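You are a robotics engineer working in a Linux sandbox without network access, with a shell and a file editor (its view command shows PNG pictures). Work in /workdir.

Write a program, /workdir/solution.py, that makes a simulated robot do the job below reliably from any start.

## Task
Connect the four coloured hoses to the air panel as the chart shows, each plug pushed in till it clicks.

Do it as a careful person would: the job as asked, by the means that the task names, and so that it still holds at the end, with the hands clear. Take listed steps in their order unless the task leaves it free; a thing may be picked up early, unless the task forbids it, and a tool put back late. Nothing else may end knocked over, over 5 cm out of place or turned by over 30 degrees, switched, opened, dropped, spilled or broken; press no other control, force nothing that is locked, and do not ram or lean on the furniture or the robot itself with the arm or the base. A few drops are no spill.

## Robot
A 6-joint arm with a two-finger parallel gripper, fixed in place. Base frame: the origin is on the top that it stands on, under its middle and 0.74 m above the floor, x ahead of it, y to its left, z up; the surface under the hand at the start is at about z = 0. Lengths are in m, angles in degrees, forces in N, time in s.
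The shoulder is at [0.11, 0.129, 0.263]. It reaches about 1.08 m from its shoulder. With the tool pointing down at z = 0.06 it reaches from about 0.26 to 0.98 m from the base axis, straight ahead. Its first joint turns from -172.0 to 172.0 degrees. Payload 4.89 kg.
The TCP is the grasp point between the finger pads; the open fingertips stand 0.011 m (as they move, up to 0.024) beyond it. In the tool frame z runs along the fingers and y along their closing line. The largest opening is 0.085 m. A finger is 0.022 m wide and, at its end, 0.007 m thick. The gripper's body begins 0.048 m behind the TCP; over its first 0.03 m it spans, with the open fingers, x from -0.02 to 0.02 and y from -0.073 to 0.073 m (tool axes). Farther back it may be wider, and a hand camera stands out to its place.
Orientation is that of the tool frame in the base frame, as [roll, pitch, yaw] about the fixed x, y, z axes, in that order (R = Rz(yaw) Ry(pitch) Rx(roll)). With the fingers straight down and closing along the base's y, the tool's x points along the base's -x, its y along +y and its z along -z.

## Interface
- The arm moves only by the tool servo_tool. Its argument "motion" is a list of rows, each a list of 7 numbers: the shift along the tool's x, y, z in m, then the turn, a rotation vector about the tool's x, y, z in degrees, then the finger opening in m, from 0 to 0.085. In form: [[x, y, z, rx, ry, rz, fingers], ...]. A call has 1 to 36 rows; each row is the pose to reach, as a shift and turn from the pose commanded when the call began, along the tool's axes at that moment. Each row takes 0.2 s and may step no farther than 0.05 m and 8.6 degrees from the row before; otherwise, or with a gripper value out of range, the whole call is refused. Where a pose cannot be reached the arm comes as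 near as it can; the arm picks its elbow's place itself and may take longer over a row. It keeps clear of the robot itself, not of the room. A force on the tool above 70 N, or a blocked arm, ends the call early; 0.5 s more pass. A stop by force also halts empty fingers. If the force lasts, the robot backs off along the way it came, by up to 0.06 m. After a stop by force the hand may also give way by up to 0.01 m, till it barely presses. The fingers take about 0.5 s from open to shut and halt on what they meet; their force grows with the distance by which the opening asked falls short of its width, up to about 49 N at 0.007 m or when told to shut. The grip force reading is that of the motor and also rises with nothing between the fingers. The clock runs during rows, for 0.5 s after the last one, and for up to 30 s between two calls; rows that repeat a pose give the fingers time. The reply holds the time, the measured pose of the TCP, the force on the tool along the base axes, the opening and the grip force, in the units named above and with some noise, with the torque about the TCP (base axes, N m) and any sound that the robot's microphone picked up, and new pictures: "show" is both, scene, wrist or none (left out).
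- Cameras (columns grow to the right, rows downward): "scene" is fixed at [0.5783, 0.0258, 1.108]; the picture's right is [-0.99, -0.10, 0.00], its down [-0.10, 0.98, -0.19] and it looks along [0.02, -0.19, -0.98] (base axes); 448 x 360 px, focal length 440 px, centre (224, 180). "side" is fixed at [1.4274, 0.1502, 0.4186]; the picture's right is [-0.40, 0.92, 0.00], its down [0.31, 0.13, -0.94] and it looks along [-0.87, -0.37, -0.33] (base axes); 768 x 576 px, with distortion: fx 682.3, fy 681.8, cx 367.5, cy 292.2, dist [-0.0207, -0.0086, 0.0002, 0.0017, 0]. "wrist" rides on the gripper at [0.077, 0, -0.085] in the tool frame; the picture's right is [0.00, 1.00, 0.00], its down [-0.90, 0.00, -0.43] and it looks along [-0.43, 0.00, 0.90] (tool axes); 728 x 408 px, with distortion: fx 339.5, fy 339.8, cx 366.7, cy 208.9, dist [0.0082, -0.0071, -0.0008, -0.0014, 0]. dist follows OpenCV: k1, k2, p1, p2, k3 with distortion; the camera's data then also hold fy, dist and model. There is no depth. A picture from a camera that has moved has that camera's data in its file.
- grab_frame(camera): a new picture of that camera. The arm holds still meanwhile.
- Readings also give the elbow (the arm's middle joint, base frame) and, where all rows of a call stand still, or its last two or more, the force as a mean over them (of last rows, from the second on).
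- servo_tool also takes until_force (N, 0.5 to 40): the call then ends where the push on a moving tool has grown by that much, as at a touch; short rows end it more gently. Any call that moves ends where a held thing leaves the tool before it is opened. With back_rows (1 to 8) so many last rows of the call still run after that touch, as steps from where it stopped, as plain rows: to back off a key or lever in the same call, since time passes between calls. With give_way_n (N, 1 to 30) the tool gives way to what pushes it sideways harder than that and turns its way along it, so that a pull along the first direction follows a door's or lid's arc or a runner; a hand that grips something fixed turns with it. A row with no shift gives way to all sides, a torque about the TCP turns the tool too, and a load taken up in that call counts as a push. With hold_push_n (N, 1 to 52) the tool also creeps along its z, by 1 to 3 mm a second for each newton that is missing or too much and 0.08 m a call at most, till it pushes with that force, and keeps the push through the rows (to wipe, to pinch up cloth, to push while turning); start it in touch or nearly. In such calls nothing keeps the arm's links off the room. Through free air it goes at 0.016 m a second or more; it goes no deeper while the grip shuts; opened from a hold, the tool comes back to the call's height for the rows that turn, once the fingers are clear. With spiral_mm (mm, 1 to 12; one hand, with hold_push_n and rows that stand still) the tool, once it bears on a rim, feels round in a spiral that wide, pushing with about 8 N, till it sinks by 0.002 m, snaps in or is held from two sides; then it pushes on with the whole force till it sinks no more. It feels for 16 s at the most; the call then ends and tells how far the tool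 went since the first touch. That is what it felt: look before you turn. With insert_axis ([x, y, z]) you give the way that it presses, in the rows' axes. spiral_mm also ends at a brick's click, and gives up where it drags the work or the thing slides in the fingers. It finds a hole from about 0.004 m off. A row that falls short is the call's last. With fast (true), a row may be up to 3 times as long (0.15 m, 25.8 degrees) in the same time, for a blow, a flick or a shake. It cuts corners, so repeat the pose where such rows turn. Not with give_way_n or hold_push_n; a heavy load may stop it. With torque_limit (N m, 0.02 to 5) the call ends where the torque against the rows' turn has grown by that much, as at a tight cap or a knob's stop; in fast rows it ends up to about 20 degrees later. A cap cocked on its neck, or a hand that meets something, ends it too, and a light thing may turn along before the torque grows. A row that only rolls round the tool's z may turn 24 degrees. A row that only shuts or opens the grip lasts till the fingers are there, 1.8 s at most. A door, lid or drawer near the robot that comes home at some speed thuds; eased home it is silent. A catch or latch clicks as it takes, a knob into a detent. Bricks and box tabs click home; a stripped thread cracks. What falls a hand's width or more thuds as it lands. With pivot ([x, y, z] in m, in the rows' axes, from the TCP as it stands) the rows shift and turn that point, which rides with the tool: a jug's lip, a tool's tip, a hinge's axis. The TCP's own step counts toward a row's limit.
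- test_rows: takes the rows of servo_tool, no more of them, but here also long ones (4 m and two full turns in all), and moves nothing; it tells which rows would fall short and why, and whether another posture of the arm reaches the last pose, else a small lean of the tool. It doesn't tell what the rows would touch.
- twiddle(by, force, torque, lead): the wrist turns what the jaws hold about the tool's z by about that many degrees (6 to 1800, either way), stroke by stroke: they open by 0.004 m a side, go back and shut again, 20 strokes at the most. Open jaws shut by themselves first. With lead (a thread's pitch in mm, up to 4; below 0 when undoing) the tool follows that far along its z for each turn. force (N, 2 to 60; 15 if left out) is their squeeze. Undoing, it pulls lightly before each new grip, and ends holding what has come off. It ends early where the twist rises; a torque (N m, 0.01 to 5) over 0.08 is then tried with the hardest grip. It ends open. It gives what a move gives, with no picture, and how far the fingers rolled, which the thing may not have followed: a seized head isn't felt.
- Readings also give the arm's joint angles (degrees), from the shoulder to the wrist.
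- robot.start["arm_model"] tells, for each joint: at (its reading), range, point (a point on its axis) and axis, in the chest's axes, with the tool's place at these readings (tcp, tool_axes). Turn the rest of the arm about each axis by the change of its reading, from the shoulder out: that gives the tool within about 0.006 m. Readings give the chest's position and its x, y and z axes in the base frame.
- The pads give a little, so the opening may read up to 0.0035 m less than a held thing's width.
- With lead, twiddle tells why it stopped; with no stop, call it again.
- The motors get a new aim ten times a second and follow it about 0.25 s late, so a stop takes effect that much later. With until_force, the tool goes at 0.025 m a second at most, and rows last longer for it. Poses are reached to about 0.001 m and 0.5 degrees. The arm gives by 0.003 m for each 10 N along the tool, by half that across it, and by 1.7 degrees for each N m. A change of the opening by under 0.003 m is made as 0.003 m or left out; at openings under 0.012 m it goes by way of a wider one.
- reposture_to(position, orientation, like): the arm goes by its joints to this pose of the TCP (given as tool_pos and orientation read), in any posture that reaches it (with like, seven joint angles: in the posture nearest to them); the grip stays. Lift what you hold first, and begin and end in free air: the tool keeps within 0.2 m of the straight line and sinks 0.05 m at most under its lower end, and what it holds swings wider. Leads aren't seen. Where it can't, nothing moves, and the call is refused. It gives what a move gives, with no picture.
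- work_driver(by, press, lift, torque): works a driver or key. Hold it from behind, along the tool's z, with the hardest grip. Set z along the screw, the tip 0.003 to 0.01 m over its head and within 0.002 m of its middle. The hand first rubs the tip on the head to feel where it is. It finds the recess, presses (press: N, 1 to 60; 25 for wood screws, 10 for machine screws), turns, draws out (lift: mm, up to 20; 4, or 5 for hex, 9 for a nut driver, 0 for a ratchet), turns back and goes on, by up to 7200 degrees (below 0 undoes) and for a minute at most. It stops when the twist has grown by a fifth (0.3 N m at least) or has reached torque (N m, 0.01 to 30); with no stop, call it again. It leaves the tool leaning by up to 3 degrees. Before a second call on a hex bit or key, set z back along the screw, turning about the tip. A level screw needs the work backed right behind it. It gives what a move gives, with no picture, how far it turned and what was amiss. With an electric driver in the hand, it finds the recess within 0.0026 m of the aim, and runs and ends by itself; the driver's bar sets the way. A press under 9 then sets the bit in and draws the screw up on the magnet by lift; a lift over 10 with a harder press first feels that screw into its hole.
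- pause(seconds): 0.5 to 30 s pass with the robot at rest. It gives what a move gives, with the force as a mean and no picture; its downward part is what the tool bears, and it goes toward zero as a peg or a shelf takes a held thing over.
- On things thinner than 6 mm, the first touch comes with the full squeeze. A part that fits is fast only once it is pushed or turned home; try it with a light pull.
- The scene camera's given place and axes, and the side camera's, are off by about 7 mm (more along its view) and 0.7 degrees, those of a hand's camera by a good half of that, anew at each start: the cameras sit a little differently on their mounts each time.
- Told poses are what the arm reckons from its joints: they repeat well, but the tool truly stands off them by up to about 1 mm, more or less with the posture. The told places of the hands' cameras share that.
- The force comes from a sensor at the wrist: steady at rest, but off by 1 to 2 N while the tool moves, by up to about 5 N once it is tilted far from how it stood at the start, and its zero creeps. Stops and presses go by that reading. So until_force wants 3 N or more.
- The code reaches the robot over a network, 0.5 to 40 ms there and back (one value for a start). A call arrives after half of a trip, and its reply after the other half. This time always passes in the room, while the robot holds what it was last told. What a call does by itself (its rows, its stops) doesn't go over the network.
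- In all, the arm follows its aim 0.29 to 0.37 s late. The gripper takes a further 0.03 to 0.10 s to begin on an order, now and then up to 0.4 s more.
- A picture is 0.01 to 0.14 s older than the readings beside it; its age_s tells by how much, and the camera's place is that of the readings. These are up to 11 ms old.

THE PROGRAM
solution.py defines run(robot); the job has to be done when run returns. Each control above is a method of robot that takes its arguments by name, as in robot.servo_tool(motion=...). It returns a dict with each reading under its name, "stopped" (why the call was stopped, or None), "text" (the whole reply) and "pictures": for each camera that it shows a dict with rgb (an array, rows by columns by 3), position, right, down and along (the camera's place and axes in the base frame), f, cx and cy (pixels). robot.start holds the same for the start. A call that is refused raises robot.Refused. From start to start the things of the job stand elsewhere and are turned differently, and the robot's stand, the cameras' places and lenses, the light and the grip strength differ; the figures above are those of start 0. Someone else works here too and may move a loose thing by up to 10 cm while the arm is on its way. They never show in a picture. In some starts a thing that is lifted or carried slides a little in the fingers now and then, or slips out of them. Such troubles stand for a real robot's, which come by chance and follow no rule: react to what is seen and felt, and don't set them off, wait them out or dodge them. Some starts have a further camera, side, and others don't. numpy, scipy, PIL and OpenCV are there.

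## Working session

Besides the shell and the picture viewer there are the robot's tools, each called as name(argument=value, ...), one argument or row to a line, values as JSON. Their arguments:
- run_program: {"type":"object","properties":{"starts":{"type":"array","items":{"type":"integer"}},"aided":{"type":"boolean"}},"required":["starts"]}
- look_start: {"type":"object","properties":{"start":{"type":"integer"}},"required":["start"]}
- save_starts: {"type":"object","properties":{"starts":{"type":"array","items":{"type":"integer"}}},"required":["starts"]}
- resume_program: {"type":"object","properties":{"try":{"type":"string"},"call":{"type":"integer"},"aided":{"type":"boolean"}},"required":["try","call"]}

Start 0 reads:
t: 0.0
tool_pos: [0.4465, -0.0058, 0.3091]
orientation: [-179.9, 0.1, -179.9]
contact_force: [0.0, 0.0, 0.0]
moment: [0.0, 0.0, 0.0]
width: 0.0853
grasp_force: 0.2
joint angles: [-21.1, -15.0, 0.0, 123.2, 108.3, 90.1, -21.2]
elbow: [-0.0398, 0.0461, 0.6741]
chest position: [0.0, -0.0001, 0.263]
chest axes: [[1.0, 0.0004, 0.0], [-0.0004, 1.0, 0.0], [0.0, 0.0, 1.0]]
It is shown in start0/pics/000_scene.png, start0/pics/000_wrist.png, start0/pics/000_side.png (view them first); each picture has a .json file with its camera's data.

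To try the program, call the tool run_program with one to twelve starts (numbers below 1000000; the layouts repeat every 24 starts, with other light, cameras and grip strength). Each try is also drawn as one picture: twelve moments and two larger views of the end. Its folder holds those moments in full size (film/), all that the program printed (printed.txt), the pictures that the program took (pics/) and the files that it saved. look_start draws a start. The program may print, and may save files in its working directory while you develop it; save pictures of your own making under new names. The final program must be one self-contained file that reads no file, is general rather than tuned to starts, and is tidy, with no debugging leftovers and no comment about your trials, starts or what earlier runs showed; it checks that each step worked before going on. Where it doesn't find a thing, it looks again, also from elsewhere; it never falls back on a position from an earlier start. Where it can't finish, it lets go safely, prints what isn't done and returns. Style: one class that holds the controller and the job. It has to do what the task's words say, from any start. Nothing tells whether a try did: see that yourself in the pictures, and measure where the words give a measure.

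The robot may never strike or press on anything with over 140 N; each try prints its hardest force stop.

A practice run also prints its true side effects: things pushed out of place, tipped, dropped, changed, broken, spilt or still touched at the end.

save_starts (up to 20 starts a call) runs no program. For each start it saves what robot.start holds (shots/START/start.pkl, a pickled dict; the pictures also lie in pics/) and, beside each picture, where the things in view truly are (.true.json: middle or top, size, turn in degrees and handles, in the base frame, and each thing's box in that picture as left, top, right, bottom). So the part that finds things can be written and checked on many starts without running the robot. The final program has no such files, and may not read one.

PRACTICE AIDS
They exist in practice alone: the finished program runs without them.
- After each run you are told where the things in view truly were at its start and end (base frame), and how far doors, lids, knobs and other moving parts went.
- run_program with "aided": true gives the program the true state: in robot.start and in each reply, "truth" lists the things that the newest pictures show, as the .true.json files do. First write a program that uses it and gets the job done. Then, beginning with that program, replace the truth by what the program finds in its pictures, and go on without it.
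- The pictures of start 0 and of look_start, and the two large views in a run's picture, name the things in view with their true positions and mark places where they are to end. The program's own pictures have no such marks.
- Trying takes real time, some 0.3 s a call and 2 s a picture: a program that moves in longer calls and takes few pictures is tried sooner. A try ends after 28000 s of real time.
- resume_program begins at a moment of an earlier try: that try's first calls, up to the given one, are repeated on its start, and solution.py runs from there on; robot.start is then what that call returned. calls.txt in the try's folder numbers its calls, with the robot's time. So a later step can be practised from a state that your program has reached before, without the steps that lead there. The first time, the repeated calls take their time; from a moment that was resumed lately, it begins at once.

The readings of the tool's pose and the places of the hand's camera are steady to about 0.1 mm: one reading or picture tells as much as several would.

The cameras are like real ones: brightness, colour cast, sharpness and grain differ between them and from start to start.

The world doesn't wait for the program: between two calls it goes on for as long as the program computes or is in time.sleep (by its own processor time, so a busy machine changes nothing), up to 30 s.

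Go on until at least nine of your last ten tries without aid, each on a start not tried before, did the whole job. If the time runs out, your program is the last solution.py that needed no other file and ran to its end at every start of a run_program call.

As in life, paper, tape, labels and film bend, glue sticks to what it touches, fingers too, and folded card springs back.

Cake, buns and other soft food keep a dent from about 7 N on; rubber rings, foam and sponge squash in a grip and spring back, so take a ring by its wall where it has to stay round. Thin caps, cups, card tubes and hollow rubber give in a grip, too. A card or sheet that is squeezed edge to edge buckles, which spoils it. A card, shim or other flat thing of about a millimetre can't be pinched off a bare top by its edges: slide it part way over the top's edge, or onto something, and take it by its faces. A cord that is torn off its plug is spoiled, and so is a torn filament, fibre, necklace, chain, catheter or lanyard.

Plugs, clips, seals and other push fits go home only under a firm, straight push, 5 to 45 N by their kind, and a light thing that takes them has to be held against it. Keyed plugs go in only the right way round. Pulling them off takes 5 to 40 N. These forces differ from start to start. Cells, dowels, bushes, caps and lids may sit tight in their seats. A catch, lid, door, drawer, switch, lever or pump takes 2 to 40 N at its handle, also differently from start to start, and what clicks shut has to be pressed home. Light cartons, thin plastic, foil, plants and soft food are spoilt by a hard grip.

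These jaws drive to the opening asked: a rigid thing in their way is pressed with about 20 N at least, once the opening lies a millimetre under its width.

```bash
cd /workdir; ls -laR . | head -50; cat start0/pics/*.json; nproc; free -g; python3 -V
```

```text
.:
total 16
drwxr-xr-x  4 agent agent 4096 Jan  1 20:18 .
drwxr-xr-x 22 root  root  4096 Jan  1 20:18 ..
drwxr-xr-x  2 agent agent 4096 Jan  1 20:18 pics
drwxr-xr-x  3 agent agent 4096 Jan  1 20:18 start0

./pics:
total 8
drwxr-xr-x 2 agent agent 4096 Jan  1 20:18 .
drwxr-xr-x 4 agent agent 4096 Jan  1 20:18 ..

./start0:
total 12
drwxr-xr-x 3 agent agent 4096 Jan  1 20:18 .
drwxr-xr-x 4 agent agent 4096 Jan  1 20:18 ..
drwxr-xr-x 2 agent agent 4096 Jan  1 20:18 pics

./start0/pics:
total 1492
drwxr-xr-x 2 agent agent   4096 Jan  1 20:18 .
drwxr-xr-x 3 agent agent   4096 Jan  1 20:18 ..
-rw-r--r-- 1 agent agent    198 Jan  1  1970 000_scene.json
-rw-r--r-- 1 agent agent 246903 Jan  1  1970 000_scene.png
-rw-r--r-- 1 agent agent    276 Jan  1  1970 000_side.json
-rw-r--r-- 1 agent agent 770135 Jan  1  1970 000_side.png
-rw-r--r-- 1 agent agent    277 Jan  1  1970 000_wrist.json
-rw-r--r-- 1 agent agent 480109 Jan  1  1970 000_wrist.png
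{"position": [0.5783, 0.0258, 1.108], "right": [-0.9948, -0.1023, 0.0], "down": [-0.1004, 0.9762, -0.1922], "along": [0.0197, -0.1912, -0.9814], "f": 440.1, "cx": 224.0, "cy": 180.0, "age_s": 0.122}{"position": [1.4274, 0.1502, 0.4186], "right": [-0.3965, 0.918, 0.0], "down": [0.3064, 0.1323, -0.9427], "along": [-0.8654, -0.3738, -0.3337], "f": 682.3, "cx": 367.5, "cy": 292.2, "fy": 681.8, "dist": [-0.0207, -0.0086, 0.0002, 0.0017, 0], "model": "radial", "age_s": 0.122}{"position": [0.3682, -0.0063, 0.394], "right": [-0.0017, 1.0, -0.0016], "down": [0.9025, 0.0022, 0.4307], "along": [0.4307, -0.0007, -0.9025], "f": 339.5, "cx": 366.7, "cy": 208.9, "fy": 339.8, "dist": [0.0082, -0.0071, -0.0008, -0.0014, 0], "model": "radial", "age_s": 0.109}2
               total        used        free      shared  buff/cache   available
Mem:               3           0           3           0           0           3
Swap:              0           0           0
Python 3.13.15
```

View /workdir/start0/pics/000_scene.png

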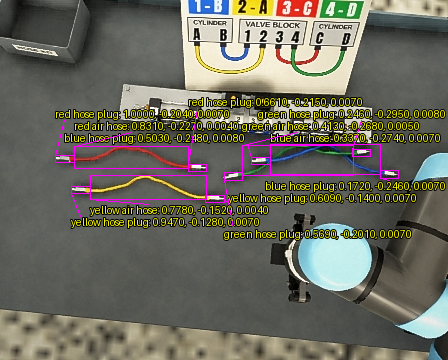

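View /workdir/start0/pics/000_wrist.png

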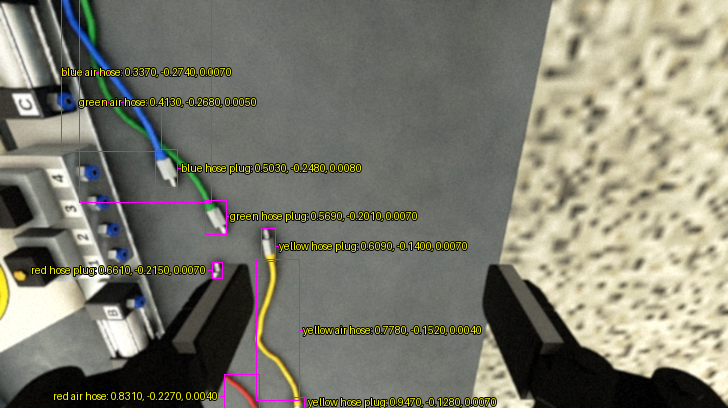

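View /workdir/start0/pics/000_side.png

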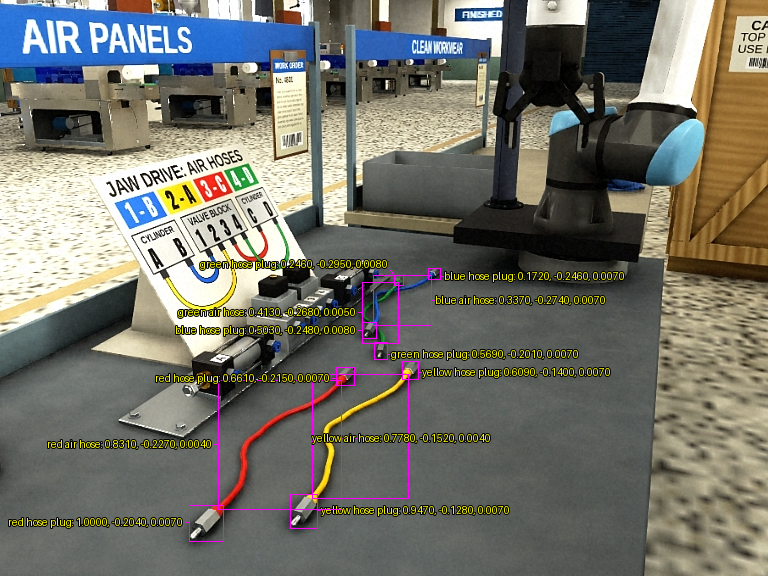

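save_starts(
  starts=[0,1,2,3,4,5,6,7,8,9,10,11],
)

```text
shots/0: start.pkl, pics/000_scene.true.json, pics/000_wrist.true.json, pics/000_side.true.json
shots/1: start.pkl, pics/000_scene.true.json, pics/000_wrist.true.json, pics/000_side.true.json
shots/2: start.pkl, pics/000_scene.true.json, pics/000_wrist.true.json, pics/000_side.true.json
shots/3: start.pkl, pics/000_scene.true.json, pics/000_wrist.true.json, pics/000_side.true.json
shots/4: start.pkl, pics/000_scene.true.json, pics/000_wrist.true.json, pics/000_side.true.json
shots/5: start.pkl, pics/000_scene.true.json, pics/000_wrist.true.json, pics/000_side.true.json
shots/6: start.pkl, pics/000_scene.true.json, pics/000_wrist.true.json, pics/000_side.true.json
shots/7: start.pkl, pics/000_scene.true.json, pics/000_wrist.true.json, pics/000_side.true.json
shots/8: start.pkl, pics/000_scene.true.json, pics/000_wrist.true.json, pics/000_side.true.json
shots/9: start.pkl, pics/000_scene.true.json, pics/000_wrist.true.json, pics/000_side.true.json
shots/10: start.pkl, pics/000_scene.true.json, pics/000_wrist.true.json, pics/000_side.true.json
shots/11: start.pkl, pics/000_scene.true.json, pics/000_wrist.true.json, pics/000_side.true.json
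```

```bash
cd /workdir; ls -R shots/0 shots/1; cat shots/0/pics/000_scene.true.json; echo; cat shots/0/pics/000_wrist.true.json; echo; python3 -c "
import pickle
d=pickle.load(open('shots/0/start.pkl','rb'))
for k,v in d.items():
    if k=='pictures':
        for c,p in v.items(): print(c,{a:(b if a!='rgb' else b.shape) for a,b in p.items()})
    else: print(k,v)
"
```

```text
shots/0:
pics
start.pkl

shots/0/pics:
000_scene.json
000_scene.png
000_scene.true.json
000_side.json
000_side.png
000_side.true.json
000_wrist.json
000_wrist.png
000_wrist.true.json

shots/1:
pics
start.pkl

shots/1/pics:
000_scene.json
000_scene.png
000_scene.true.json
000_side.json
000_side.png
000_side.true.json
000_wrist.json
000_wrist.png
000_wrist.true.json
{"time_s": 0.0, "things": [{"name": "blue air hose", "centre": [0.337, -0.274, 0.007], "corners": [[0.194, -0.247, 0.007], [0.194, -0.247, 0.007], [0.481, -0.251, 0.009], [0.481, -0.251, 0.009]], "top_z": 0.01, "box": [270, 144, 380, 174]}, {"name": "blue hose plug", "centre": [0.503, -0.248, 0.008], "size": [0.014, 0.016, 0.047], "yaw": -172.0, "tilt": 87, "foot_top_z": [-0.001, 0.016], "box": [251, 157, 270, 164]}, {"name": "blue hose plug", "centre": [0.172, -0.246, 0.007], "size": [0.014, 0.016, 0.047], "yaw": -57.0, "tilt": 90, "foot_top_z": [0.0, 0.014], "box": [380, 170, 398, 178]}, {"name": "yellow air hose", "centre": [0.778, -0.152, 0.004], "corners": [[0.63, -0.139, 0.007], [0.63, -0.139, 0.007], [0.926, -0.129, 0.007], [0.926, -0.129, 0.007]], "top_z": 0.007, "box": [90, 175, 206, 199]}, {"name": "yellow hose plug", "centre": [0.947, -0.128, 0.007], "size": [0.014, 0.016, 0.047], "yaw": -7.0, "tilt": 90, "foot_top_z": [0.0, 0.014], "box": [71, 186, 90, 193]}, {"name": "yellow hose plug", "centre": [0.609, -0.14, 0.007], "size":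 [0.014, 0.016, 0.047], "yaw": 17.0, "tilt": 90, "foot_top_z": [0.0, 0.014], "box": [205, 195, 224, 202]}, {"name": "red air hose", "centre": [0.831, -0.227, 0.004], "corners": [[0.683, -0.214, 0.007], [0.683, -0.214, 0.007], [0.979, -0.204, 0.007], [0.979, -0.204, 0.007]], "top_z": 0.007, "box": [74, 146, 188, 168]}, {"name": "red hose plug", "centre": [1.0, -0.204, 0.007], "size": [0.014, 0.016, 0.047], "yaw": -10.0, "tilt": 90, "foot_top_z": [0.0, 0.014], "box": [55, 155, 74, 162]}, {"name": "red hose plug", "centre": [0.661, -0.215, 0.007], "size": [0.014, 0.016, 0.047], "yaw": 14.0, "tilt": 90, "foot_top_z": [0.0, 0.014], "box": [188, 164, 206, 171]}, {"name": "green air hose", "centre": [0.413, -0.268, 0.005], "corners": [[0.267, -0.291, 0.009], [0.267, -0.291, 0.009], [0.548, -0.207, 0.007], [0.548, -0.207, 0.007]], "top_z": 0.009, "box": [242, 145, 353, 175]}, {"name": "green hose plug", "centre": [0.569, -0.201, 0.007], "size": [0.014, 0.016, 0.047], "yaw": -7.0, "tilt": 90, "foot_top_z": [0.0, 0.014], "box": [224, 172, 242, 180]}, {"name": "green hose plug", "centre": [0.246, -0.295, 0.008], "size": [0.014, 0.016, 0.047], "yaw": -168.0, "tilt": 86, "foot_top_z": [-0.001, 0.016], "box": [352, 149, 370, 156]}]}
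{"time_s": 0.0, "things": [{"name": "blue air hose", "centre": [0.337, -0.274, 0.007], "corners": [[0.194, -0.247, 0.007], [0.194, -0.247, 0.007], [0.481, -0.251, 0.009], [0.481, -0.251, 0.009]], "top_z": 0.01, "box": [61, -3, 161, 151]}, {"name": "blue hose plug", "centre": [0.503, -0.248, 0.008], "size": [0.014, 0.016, 0.047], "yaw": -172.0, "tilt": 87, "foot_top_z": [-0.001, 0.016], "box": [155, 149, 177, 187]}, {"name": "blue hose plug", "centre": [0.172, -0.246, 0.007], "size": [0.014, 0.016, 0.047], "yaw": -57.0, "tilt": 90, "foot_top_z": [0.0, 0.014]}, {"name": "yellow air hose", "centre": [0.778, -0.152, 0.004], "corners": [[0.63, -0.139, 0.007], [0.63, -0.139, 0.007], [0.926, -0.129, 0.007], [0.926, -0.129, 0.007]], "top_z": 0.007, "box": [256, 259, 299, 400]}, {"name": "yellow hose plug", "centre": [0.947, -0.128, 0.007], "size": [0.014, 0.016, 0.047], "yaw": -7.0, "tilt": 90, "foot_top_z": [0.0, 0.014], "box": [293, 397, 304, 418]}, {"name": "yellow hose plug", "centre": [0.609, -0.14, 0.007], "size": [0.014, 0.016, 0.047], "yaw": 17.0, "tilt": 90, "foot_top_z": [0.0, 0.014], "box": [261, 228, 275, 261]}, {"name": "red air hose", "centre": [0.831, -0.227, 0.004], "corners": [[0.683, -0.214, 0.007], [0.683, -0.214, 0.007], [0.979, -0.204, 0.007], [0.979, -0.204, 0.007]], "top_z": 0.007, "box": [224, 374, 259, 420]}, {"name": "red hose plug", "centre": [1.0, -0.204, 0.007], "size": [0.014, 0.016, 0.047], "yaw": -10.0, "tilt": 90, "foot_top_z": [0.0, 0.014]}, {"name": "red hose plug", "centre": [0.661, -0.215, 0.007], "size": [0.014, 0.016, 0.047], "yaw": 14.0, "tilt": 90, "foot_top_z": [0.0, 0.014], "box": [212, 262, 222, 278]}, {"name": "green air hose", "centre": [0.413, -0.268, 0.005], "corners": [[0.267, -0.291, 0.009], [0.267, -0.291, 0.009], [0.548, -0.207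, 0.007], [0.548, -0.207, 0.007]], "top_z": 0.009, "box": [79, -3, 211, 202]}, {"name": "green hose plug", "centre": [0.569, -0.201, 0.007], "size": [0.014, 0.016, 0.047], "yaw": -7.0, "tilt": 90, "foot_top_z": [0.0, 0.014], "box": [205, 200, 226, 234]}, {"name": "green hose plug", "centre": [0.246, -0.295, 0.008], "size": [0.014, 0.016, 0.047], "yaw": -168.0, "tilt": 86, "foot_top_z": [-0.001, 0.016]}]}
stopped None
text t: 0.0
tool_pos: [0.4465, -0.0058, 0.3091]
orientation: [-179.9, 0.1, -179.9]
contact_force: [0.0, 0.0, 0.0]
moment: [0.0, 0.0, 0.0]
width: 0.0853
grasp_force: 0.2
joint angles: [-21.1, -15.0, 0.0, 123.2, 108.3, 90.1, -21.2]
elbow: [-0.0398, 0.0461, 0.6741]
chest position: [0.0, -0.0001, 0.263]
chest axes: [[1.0, 0.0004, 0.0], [-0.0004, 1.0, 0.0], [0.0, 0.0, 1.0]]
t 0.0
tool_pos [0.4465, -0.0058, 0.3091]
orientation [-179.9, 0.1, -179.9]
contact_force [0.0, 0.0, 0.0]
moment [0.0, 0.0, 0.0]
width 0.0853
grasp_force 0.2
joint angles [-21.1, -15.0, 0.0, 123.2, 108.3, 90.1, -21.2]
elbow [-0.0398, 0.0461, 0.6741]
chest position [0.0, -0.0001, 0.263]
chest axes [[1.0, 0.0004, 0.0], [-0.0004, 1.0, 0.0], [0.0, 0.0, 1.0]]
scene {'position': array([0.5783, 0.0258, 1.108 ]), 'right': array([-0.9948, -0.1023,  0.    ]), 'down': array([-0.1004,  0.9762, -0.1922]), 'along': array([ 0.0197, -0.1912, -0.9814]), 'f': 440.1, 'cx': 224.0, 'cy': 180.0, 'age_s': 0.122, 'rgb': (360, 448, 3)}
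wrist {'position': array([ 0.3682, -0.0063,  0.394 ]), 'right': array([-0.0017,  1.    , -0.0016]), 'down': array([0.9025, 0.0022, 0.4307]), 'along': array([ 4.307e-01, -7.000e-04, -9.025e-01]), 'f': 339.5, 'cx': 366.7, 'cy': 208.9, 'fy': 339.8, 'dist': array([ 0.0082, -0.0071, -0.0008, -0.0014,  0.    ]), 'model': 'radial', 'age_s': 0.109, 'rgb': (408, 728, 3)}
side {'position': array([1.4274, 0.1502, 0.4186]), 'right': array([-0.3965,  0.918 ,  0.    ]), 'down': array([ 0.3064,  0.1323, -0.9427]), 'along': array([-0.8654, -0.3738, -0.3337]), 'f': 682.3, 'cx': 367.5, 'cy': 292.2, 'fy': 681.8, 'dist': array([-0.0207, -0.0086,  0.0002,  0.0017,  0.    ]), 'model': 'radial', 'age_s': 0.122, 'rgb': (576, 768, 3)}
arm_model {'at': [-21.11, -15.0, 0.0, 123.22, 108.32, 90.08, -21.2], 'range': [[-170.0, 170.0], [-95.0, 112.0], [0.0, 0.0], [2.0, 164.0], [-66.0, 273.0], [-170.0, 170.0], [-175.0, 175.0]], 'point': [[0.06, 0.0, 0.0], [0.1097, 0.1287, 0.0], [0.1097, 0.1287, 0.0], [-0.0401, 0.0462, 0.4105], [0.3072, -0.088, 0.288], [0.353, 0.0305, 0.288], [0.4464, -0.0057, 0.1882]], 'axis': [[0.0, 0.0, 1.0], [0.3602, 0.9329, 0.0], [0.0, 0.0, 0.0], [0.3602, 0.9329, 0.0], [-0.3602, -0.9329, 0.0], [-0.9329, 0.3602, -0.0018], [0.0011, -0.002, -1.0]], 'slides': [False, False, False, False, False, False, False], 'tcp': [0.4465, -0.006, 0.0461], 'tool_axes': [[-1.0, -0.0015, -0.0011], [-0.0015, 1.0, -0.002], [0.0011, -0.002, -1.0]]}
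```

save_starts(
  starts=[12,13,14,15,16,17,18,19,20,21,22,23],
)

```text
shots/12: start.pkl, pics/000_scene.true.json, pics/000_wrist.true.json, pics/000_side.true.json
shots/13: start.pkl, pics/000_scene.true.json, pics/000_wrist.true.json, pics/000_side.true.json
shots/14: start.pkl, pics/000_scene.true.json, pics/000_wrist.true.json, pics/000_side.true.json
shots/15: start.pkl, pics/000_scene.true.json, pics/000_wrist.true.json, pics/000_side.true.json
shots/16: start.pkl, pics/000_scene.true.json, pics/000_wrist.true.json, pics/000_side.true.json
shots/17: start.pkl, pics/000_scene.true.json, pics/000_wrist.true.json, pics/000_side.true.json
shots/18: start.pkl, pics/000_scene.true.json, pics/000_wrist.true.json, pics/000_side.true.json
shots/19: start.pkl, pics/000_scene.true.json, pics/000_wrist.true.json, pics/000_side.true.json
shots/20: start.pkl, pics/000_scene.true.json, pics/000_wrist.true.json, pics/000_side.true.json
shots/21: start.pkl, pics/000_scene.true.json, pics/000_wrist.true.json, pics/000_side.true.json
shots/22: start.pkl, pics/000_scene.true.json, pics/000_wrist.true.json, pics/000_side.true.json
shots/23: start.pkl, pics/000_scene.true.json, pics/000_wrist.true.json, pics/000_side.true.json
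```

```bash
cd /workdir; mkdir -p v; cat > mont.py <<'E'
import pickle,numpy as np,cv2
for cam,nc in (('scene',4),('wrist',3),('side',3)):
    ims=[]
    for s in range(24):
        d=pickle.load(open(f'shots/{s}/start.pkl','rb'))
        if cam=='scene': print(s,d['tool_pos'],d['orientation'],d['joint angles'],d['chest position'],list(d['pictures']),[ (p['rgb'].shape[:2],p['f']) for p in d['pictures'].values()], d['pictures']['scene']['position'])
        if cam in d['pictures']:
            im=d['pictures'][cam]['rgb'][:,:,::-1].copy()
            cv2.putText(im,str(s),(5,25),0,0.9,(255,0,255),2); ims.append(im)
    h=max(i.shape[0] for i in ims);w=max(i.shape[1] for i in ims)
    ims=[np.pad(i,((0,h-i.shape[0]),(0,w-i.shape[1]),(0,0))) for i in ims]
    per=12 if cam!='side' else 6
    for k in range(0,len(ims),per):
        g=ims[k:k+per]
        while len(g)%nc: g.append(g[0]*0)
        cv2.imwrite(f'v/m_{cam}_{k//per}.png',np.vstack([np.hstack(g[i:i+nc]) for i in range(0,len(g),nc)]))
E
python3 mont.py; ls v
```

```text
0 [0.4465, -0.0058, 0.3091] [-179.9, 0.1, -179.9] [-21.1, -15.0, 0.0, 123.2, 108.3, 90.1, -21.2] [0.0, -0.0001, 0.263] ['scene', 'wrist', 'side'] [((360, 448), 440.1), ((408, 728), 339.5), ((576, 768), 682.3)] [0.5783 0.0258 1.108 ]
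1 [0.1346, -0.4098, 0.3197] [180.0, 0.0, -180.0] [-98.4, -10.7, 0.0, 118.3, 107.6, 90.0, -98.5] [-0.0001, -0.0001, 0.2633] ['scene', 'wrist', 'side'] [((360, 448), 397.9), ((408, 728), 339.5), ((576, 768), 693.9)] [ 0.6056 -0.0375  1.1206]
2 [0.5895, -0.2239, 0.3382] [-180.0, 0.0, 180.0] [-36.4, 10.9, 0.0, 93.9, 104.8, 90.0, -36.4] [-0.0, -0.0001, 0.2631] ['scene', 'wrist', 'side'] [((360, 448), 433.7), ((408, 728), 339.5), ((576, 768), 685.7)] [ 0.8284 -0.2752  1.0981]
3 [0.2423, -0.459, 0.3309] [180.0, 0.0, -180.0] [-84.1, 0.1, 0.0, 106.9, 107.0, 90.0, -84.1] [0.0, -0.0002, 0.2631] ['scene', 'wrist', 'side'] [((360, 448), 395.7), ((408, 728), 339.5), ((576, 768), 734.3)] [0.3728 0.0458 1.0681]
4 [0.4714, -0.0591, 0.2857] [180.0, 0.0, -179.9] [-27.0, -9.0, 0.0, 122.3, 113.3, 90.0, -27.1] [0.0001, 0.0003, 0.2631] ['scene', 'wrist', 'side'] [((360, 448), 494.5), ((408, 728), 339.5), ((576, 768), 743.5)] [0.8935 0.1974 1.4174]
5 [0.366, -0.4324, 0.3624] [-180.0, 0.0, -179.9] [-69.4, 3.9, 0.0, 98.2, 102.2, 90.0, -69.5] [-0.0002, 0.0, 0.263] ['scene', 'wrist', 'side'] [((360, 448), 419.5), ((408, 728), 339.5), ((576, 768), 759.4)] [0.6739 0.1952 1.104 ]
6 [0.4882, 0.0766, 0.2907] [-180.0, 0.0, -179.9] [-7.8, -6.4, 0.0, 119.3, 112.9, 90.0, -7.8] [0.0001, 0.0, 0.263] ['scene', 'wrist', 'side'] [((360, 448), 459.7), ((408, 728), 339.5), ((576, 768), 737.7)] [ 0.6216 -0.0063  1.1597]
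7 [0.4762, -0.343, 0.3873] [180.0, 0.0, 180.0] [-53.9, 4.7, 0.0, 93.7, 98.4, 90.0, -53.8] [-0.0, -0.0001, 0.2629] ['scene', 'wrist', 'side'] [((360, 448), 350.2), ((408, 728), 339.5), ((576, 768), 673.9)] [ 0.7569 -0.19    1.1248]
8 [0.4352, 0.1579, 0.3671] [180.0, 0.0, 180.0] [3.6, -13.9, 0.0, 113.6, 99.7, 90.0, 3.6] [-0.0, -0.0002, 0.2629] ['scene', 'wrist', 'side'] [((360, 448), 448.0), ((408, 728), 339.5), ((576, 768), 745.0)] [ 0.3632 -0.624   1.1044]
9 [0.3494, -0.2551, 0.3832] [-180.0, 0.0, -180.0] [-61.7, -17.6, 0.0, 113.9, 96.4, 90.0, -61.7] [0.0001, 0.0001, 0.2629] ['scene', 'wrist', 'side'] [((360, 448), 414.4), ((408, 728), 339.5), ((576, 768), 692.2)] [0.3842 0.0675 1.0908]
10 [0.4717, -0.0527, 0.3943] [-179.9, 0.0, -179.9] [-26.1, -13.2, 0.0, 109.2, 96.0, 90.1, -26.2] [-0.0, -0.0001, 0.2629] ['scene', 'wrist', 'side'] [((360, 448), 437.7), ((408, 728), 339.5), ((576, 768), 763.5)] [0.8812 0.16   1.0895]
11 [0.296, -0.5316, 0.3897] [180.0, 0.0, -180.0] [-79.4, 10.5, 0.0, 86.7, 97.1, 90.0, -79.4] [0.0001, -0.0002, 0.263] ['scene', 'wrist', 'side'] [((360, 448), 295.0), ((408, 728), 339.5), ((576, 768), 778.4)] [ 0.8328 -0.0624  1.0544]
12 [0.4706, -0.2067, 0.3516] [-179.9, 0.0, -179.9] [-43.7, -5.6, 0.0, 109.3, 103.7, 90.1, -43.7] [0.0, 0.0, 0.2631] ['scene', 'wrist', 'side'] [((360, 448), 494.5), ((408, 728), 339.5), ((576, 768), 679.7)] [0.957  0.2477 1.3771]
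13 [0.4863, -0.3228, 0.339] [-180.0, 0.0, -179.9] [-51.6, 5.4, 0.0, 100.1, 105.5, 90.0, -51.7] [0.0001, 0.0002, 0.2629] ['scene', 'wrist', 'side'] [((360, 448), 392.2), ((408, 728), 339.5), ((576, 768), 620.1)] [0.3974 0.0632 1.0519]
14 [0.4466, 0.1757, 0.3309] [-180.0, 0.0, -179.8] [6.0, -10.0, 0.0, 116.0, 106.1, 90.0, 5.9] [0.0001, -0.0, 0.263] ['scene', 'wrist', 'side'] [((360, 448), 450.5), ((408, 728), 339.5), ((576, 768), 690.1)] [0.6063 0.0463 1.1252]
15 [0.3726, -0.3969, 0.3644] [-179.9, 0.0, -179.9] [-67.2, 0.5, 0.0, 101.5, 102.1, 90.0, -67.2] [-0.0, 0.0, 0.2631] ['scene', 'wrist', 'side'] [((360, 448), 434.3), ((408, 728), 339.5), ((576, 768), 621.6)] [0.4779 0.0063 1.1509]
16 [0.6259, 0.0316, 0.3541] [180.0, 0.0, 180.0] [-10.5, 9.2, 0.0, 93.5, 102.8, 90.0, -10.5] [0.0, -0.0002, 0.2631] ['scene', 'wrist', 'side'] [((360, 448), 391.9), ((408, 728), 339.5), ((576, 768), 686.9)] [0.8325 0.0168 1.074 ]
17 [0.4837, -0.1812, 0.3655] [-180.0, 0.0, 180.0] [-40.1, -5.8, 0.0, 107.4, 101.5, 90.0, -40.1] [-0.0, -0.0, 0.263] ['scene', 'wrist', 'side'] [((360, 448), 425.1), ((408, 728), 339.5), ((576, 768), 778.4)] [0.7608 0.1731 1.0686]
18 [0.4886, 0.0125, 0.3391] [-180.0, 0.0, -179.9] [-16.5, -9.7, 0.0, 114.6, 105.0, 90.0, -16.6] [0.0, 0.0, 0.2631] ['scene', 'wrist', 'side'] [((360, 448), 428.4), ((408, 728), 339.5), ((576, 768), 673.6)] [ 0.6222 -0.0113  1.1026]
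19 [0.5678, -0.279, 0.3304] [-180.0, 0.0, -180.0] [-42.2, 11.7, 0.0, 94.1, 105.8, 90.0, -42.2] [-0.0001, 0.0, 0.2629] ['scene', 'wrist', 'side'] [((360, 448), 437.9), ((408, 728), 339.5), ((576, 768), 778.4)] [0.6524 0.1333 1.0645]
20 [0.4377, -0.286, 0.3656] [180.0, 0.0, 180.0] [-53.6, -4.0, 0.0, 105.6, 101.7, 90.0, -53.5] [-0.0, 0.0, 0.263] ['scene', 'wrist', 'side'] [((360, 448), 375.5), ((408, 728), 339.5), ((576, 768), 707.4)] [ 0.7552 -0.0066  1.0651]
21 [0.3366, -0.3835, 0.3082] [-180.0, 0.0, 180.0] [-70.7, -1.8, 0.0, 112.4, 110.5, 90.0, -70.7] [-0.0, 0.0, 0.263] ['scene', 'wrist', 'side'] [((360, 448), 362.5), ((408, 728), 339.5), ((576, 768), 778.4)] [0.6811 0.1613 1.0207]
22 [0.3593, -0.265, 0.2909] [179.9, 0.0, -179.9] [-61.2, -11.8, 0.0, 123.7, 111.8, 89.9, -61.2] [-0.0001, -0.0002, 0.263] ['scene', 'wrist', 'side'] [((360, 448), 494.5), ((408, 728), 339.5), ((576, 768), 679.5)] [0.7244 0.2167 1.3547]
23 [0.2291, -0.4015, 0.2909] [-180.0, 0.0, 180.0] [-85.1, -6.3, 0.0, 119.2, 112.9, 90.0, -85.1] [0.0001, -0.0, 0.2629] ['scene', 'wrist', 'side'] [((360, 448), 358.8), ((408, 728), 339.5), ((576, 768), 720.7)] [0.6542 0.0336 1.0883]
m_scene_0.png
m_scene_1.png
m_side_0.png
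m_side_1.png
m_side_2.png
m_side_3.png
m_wrist_0.png
m_wrist_1.png
```

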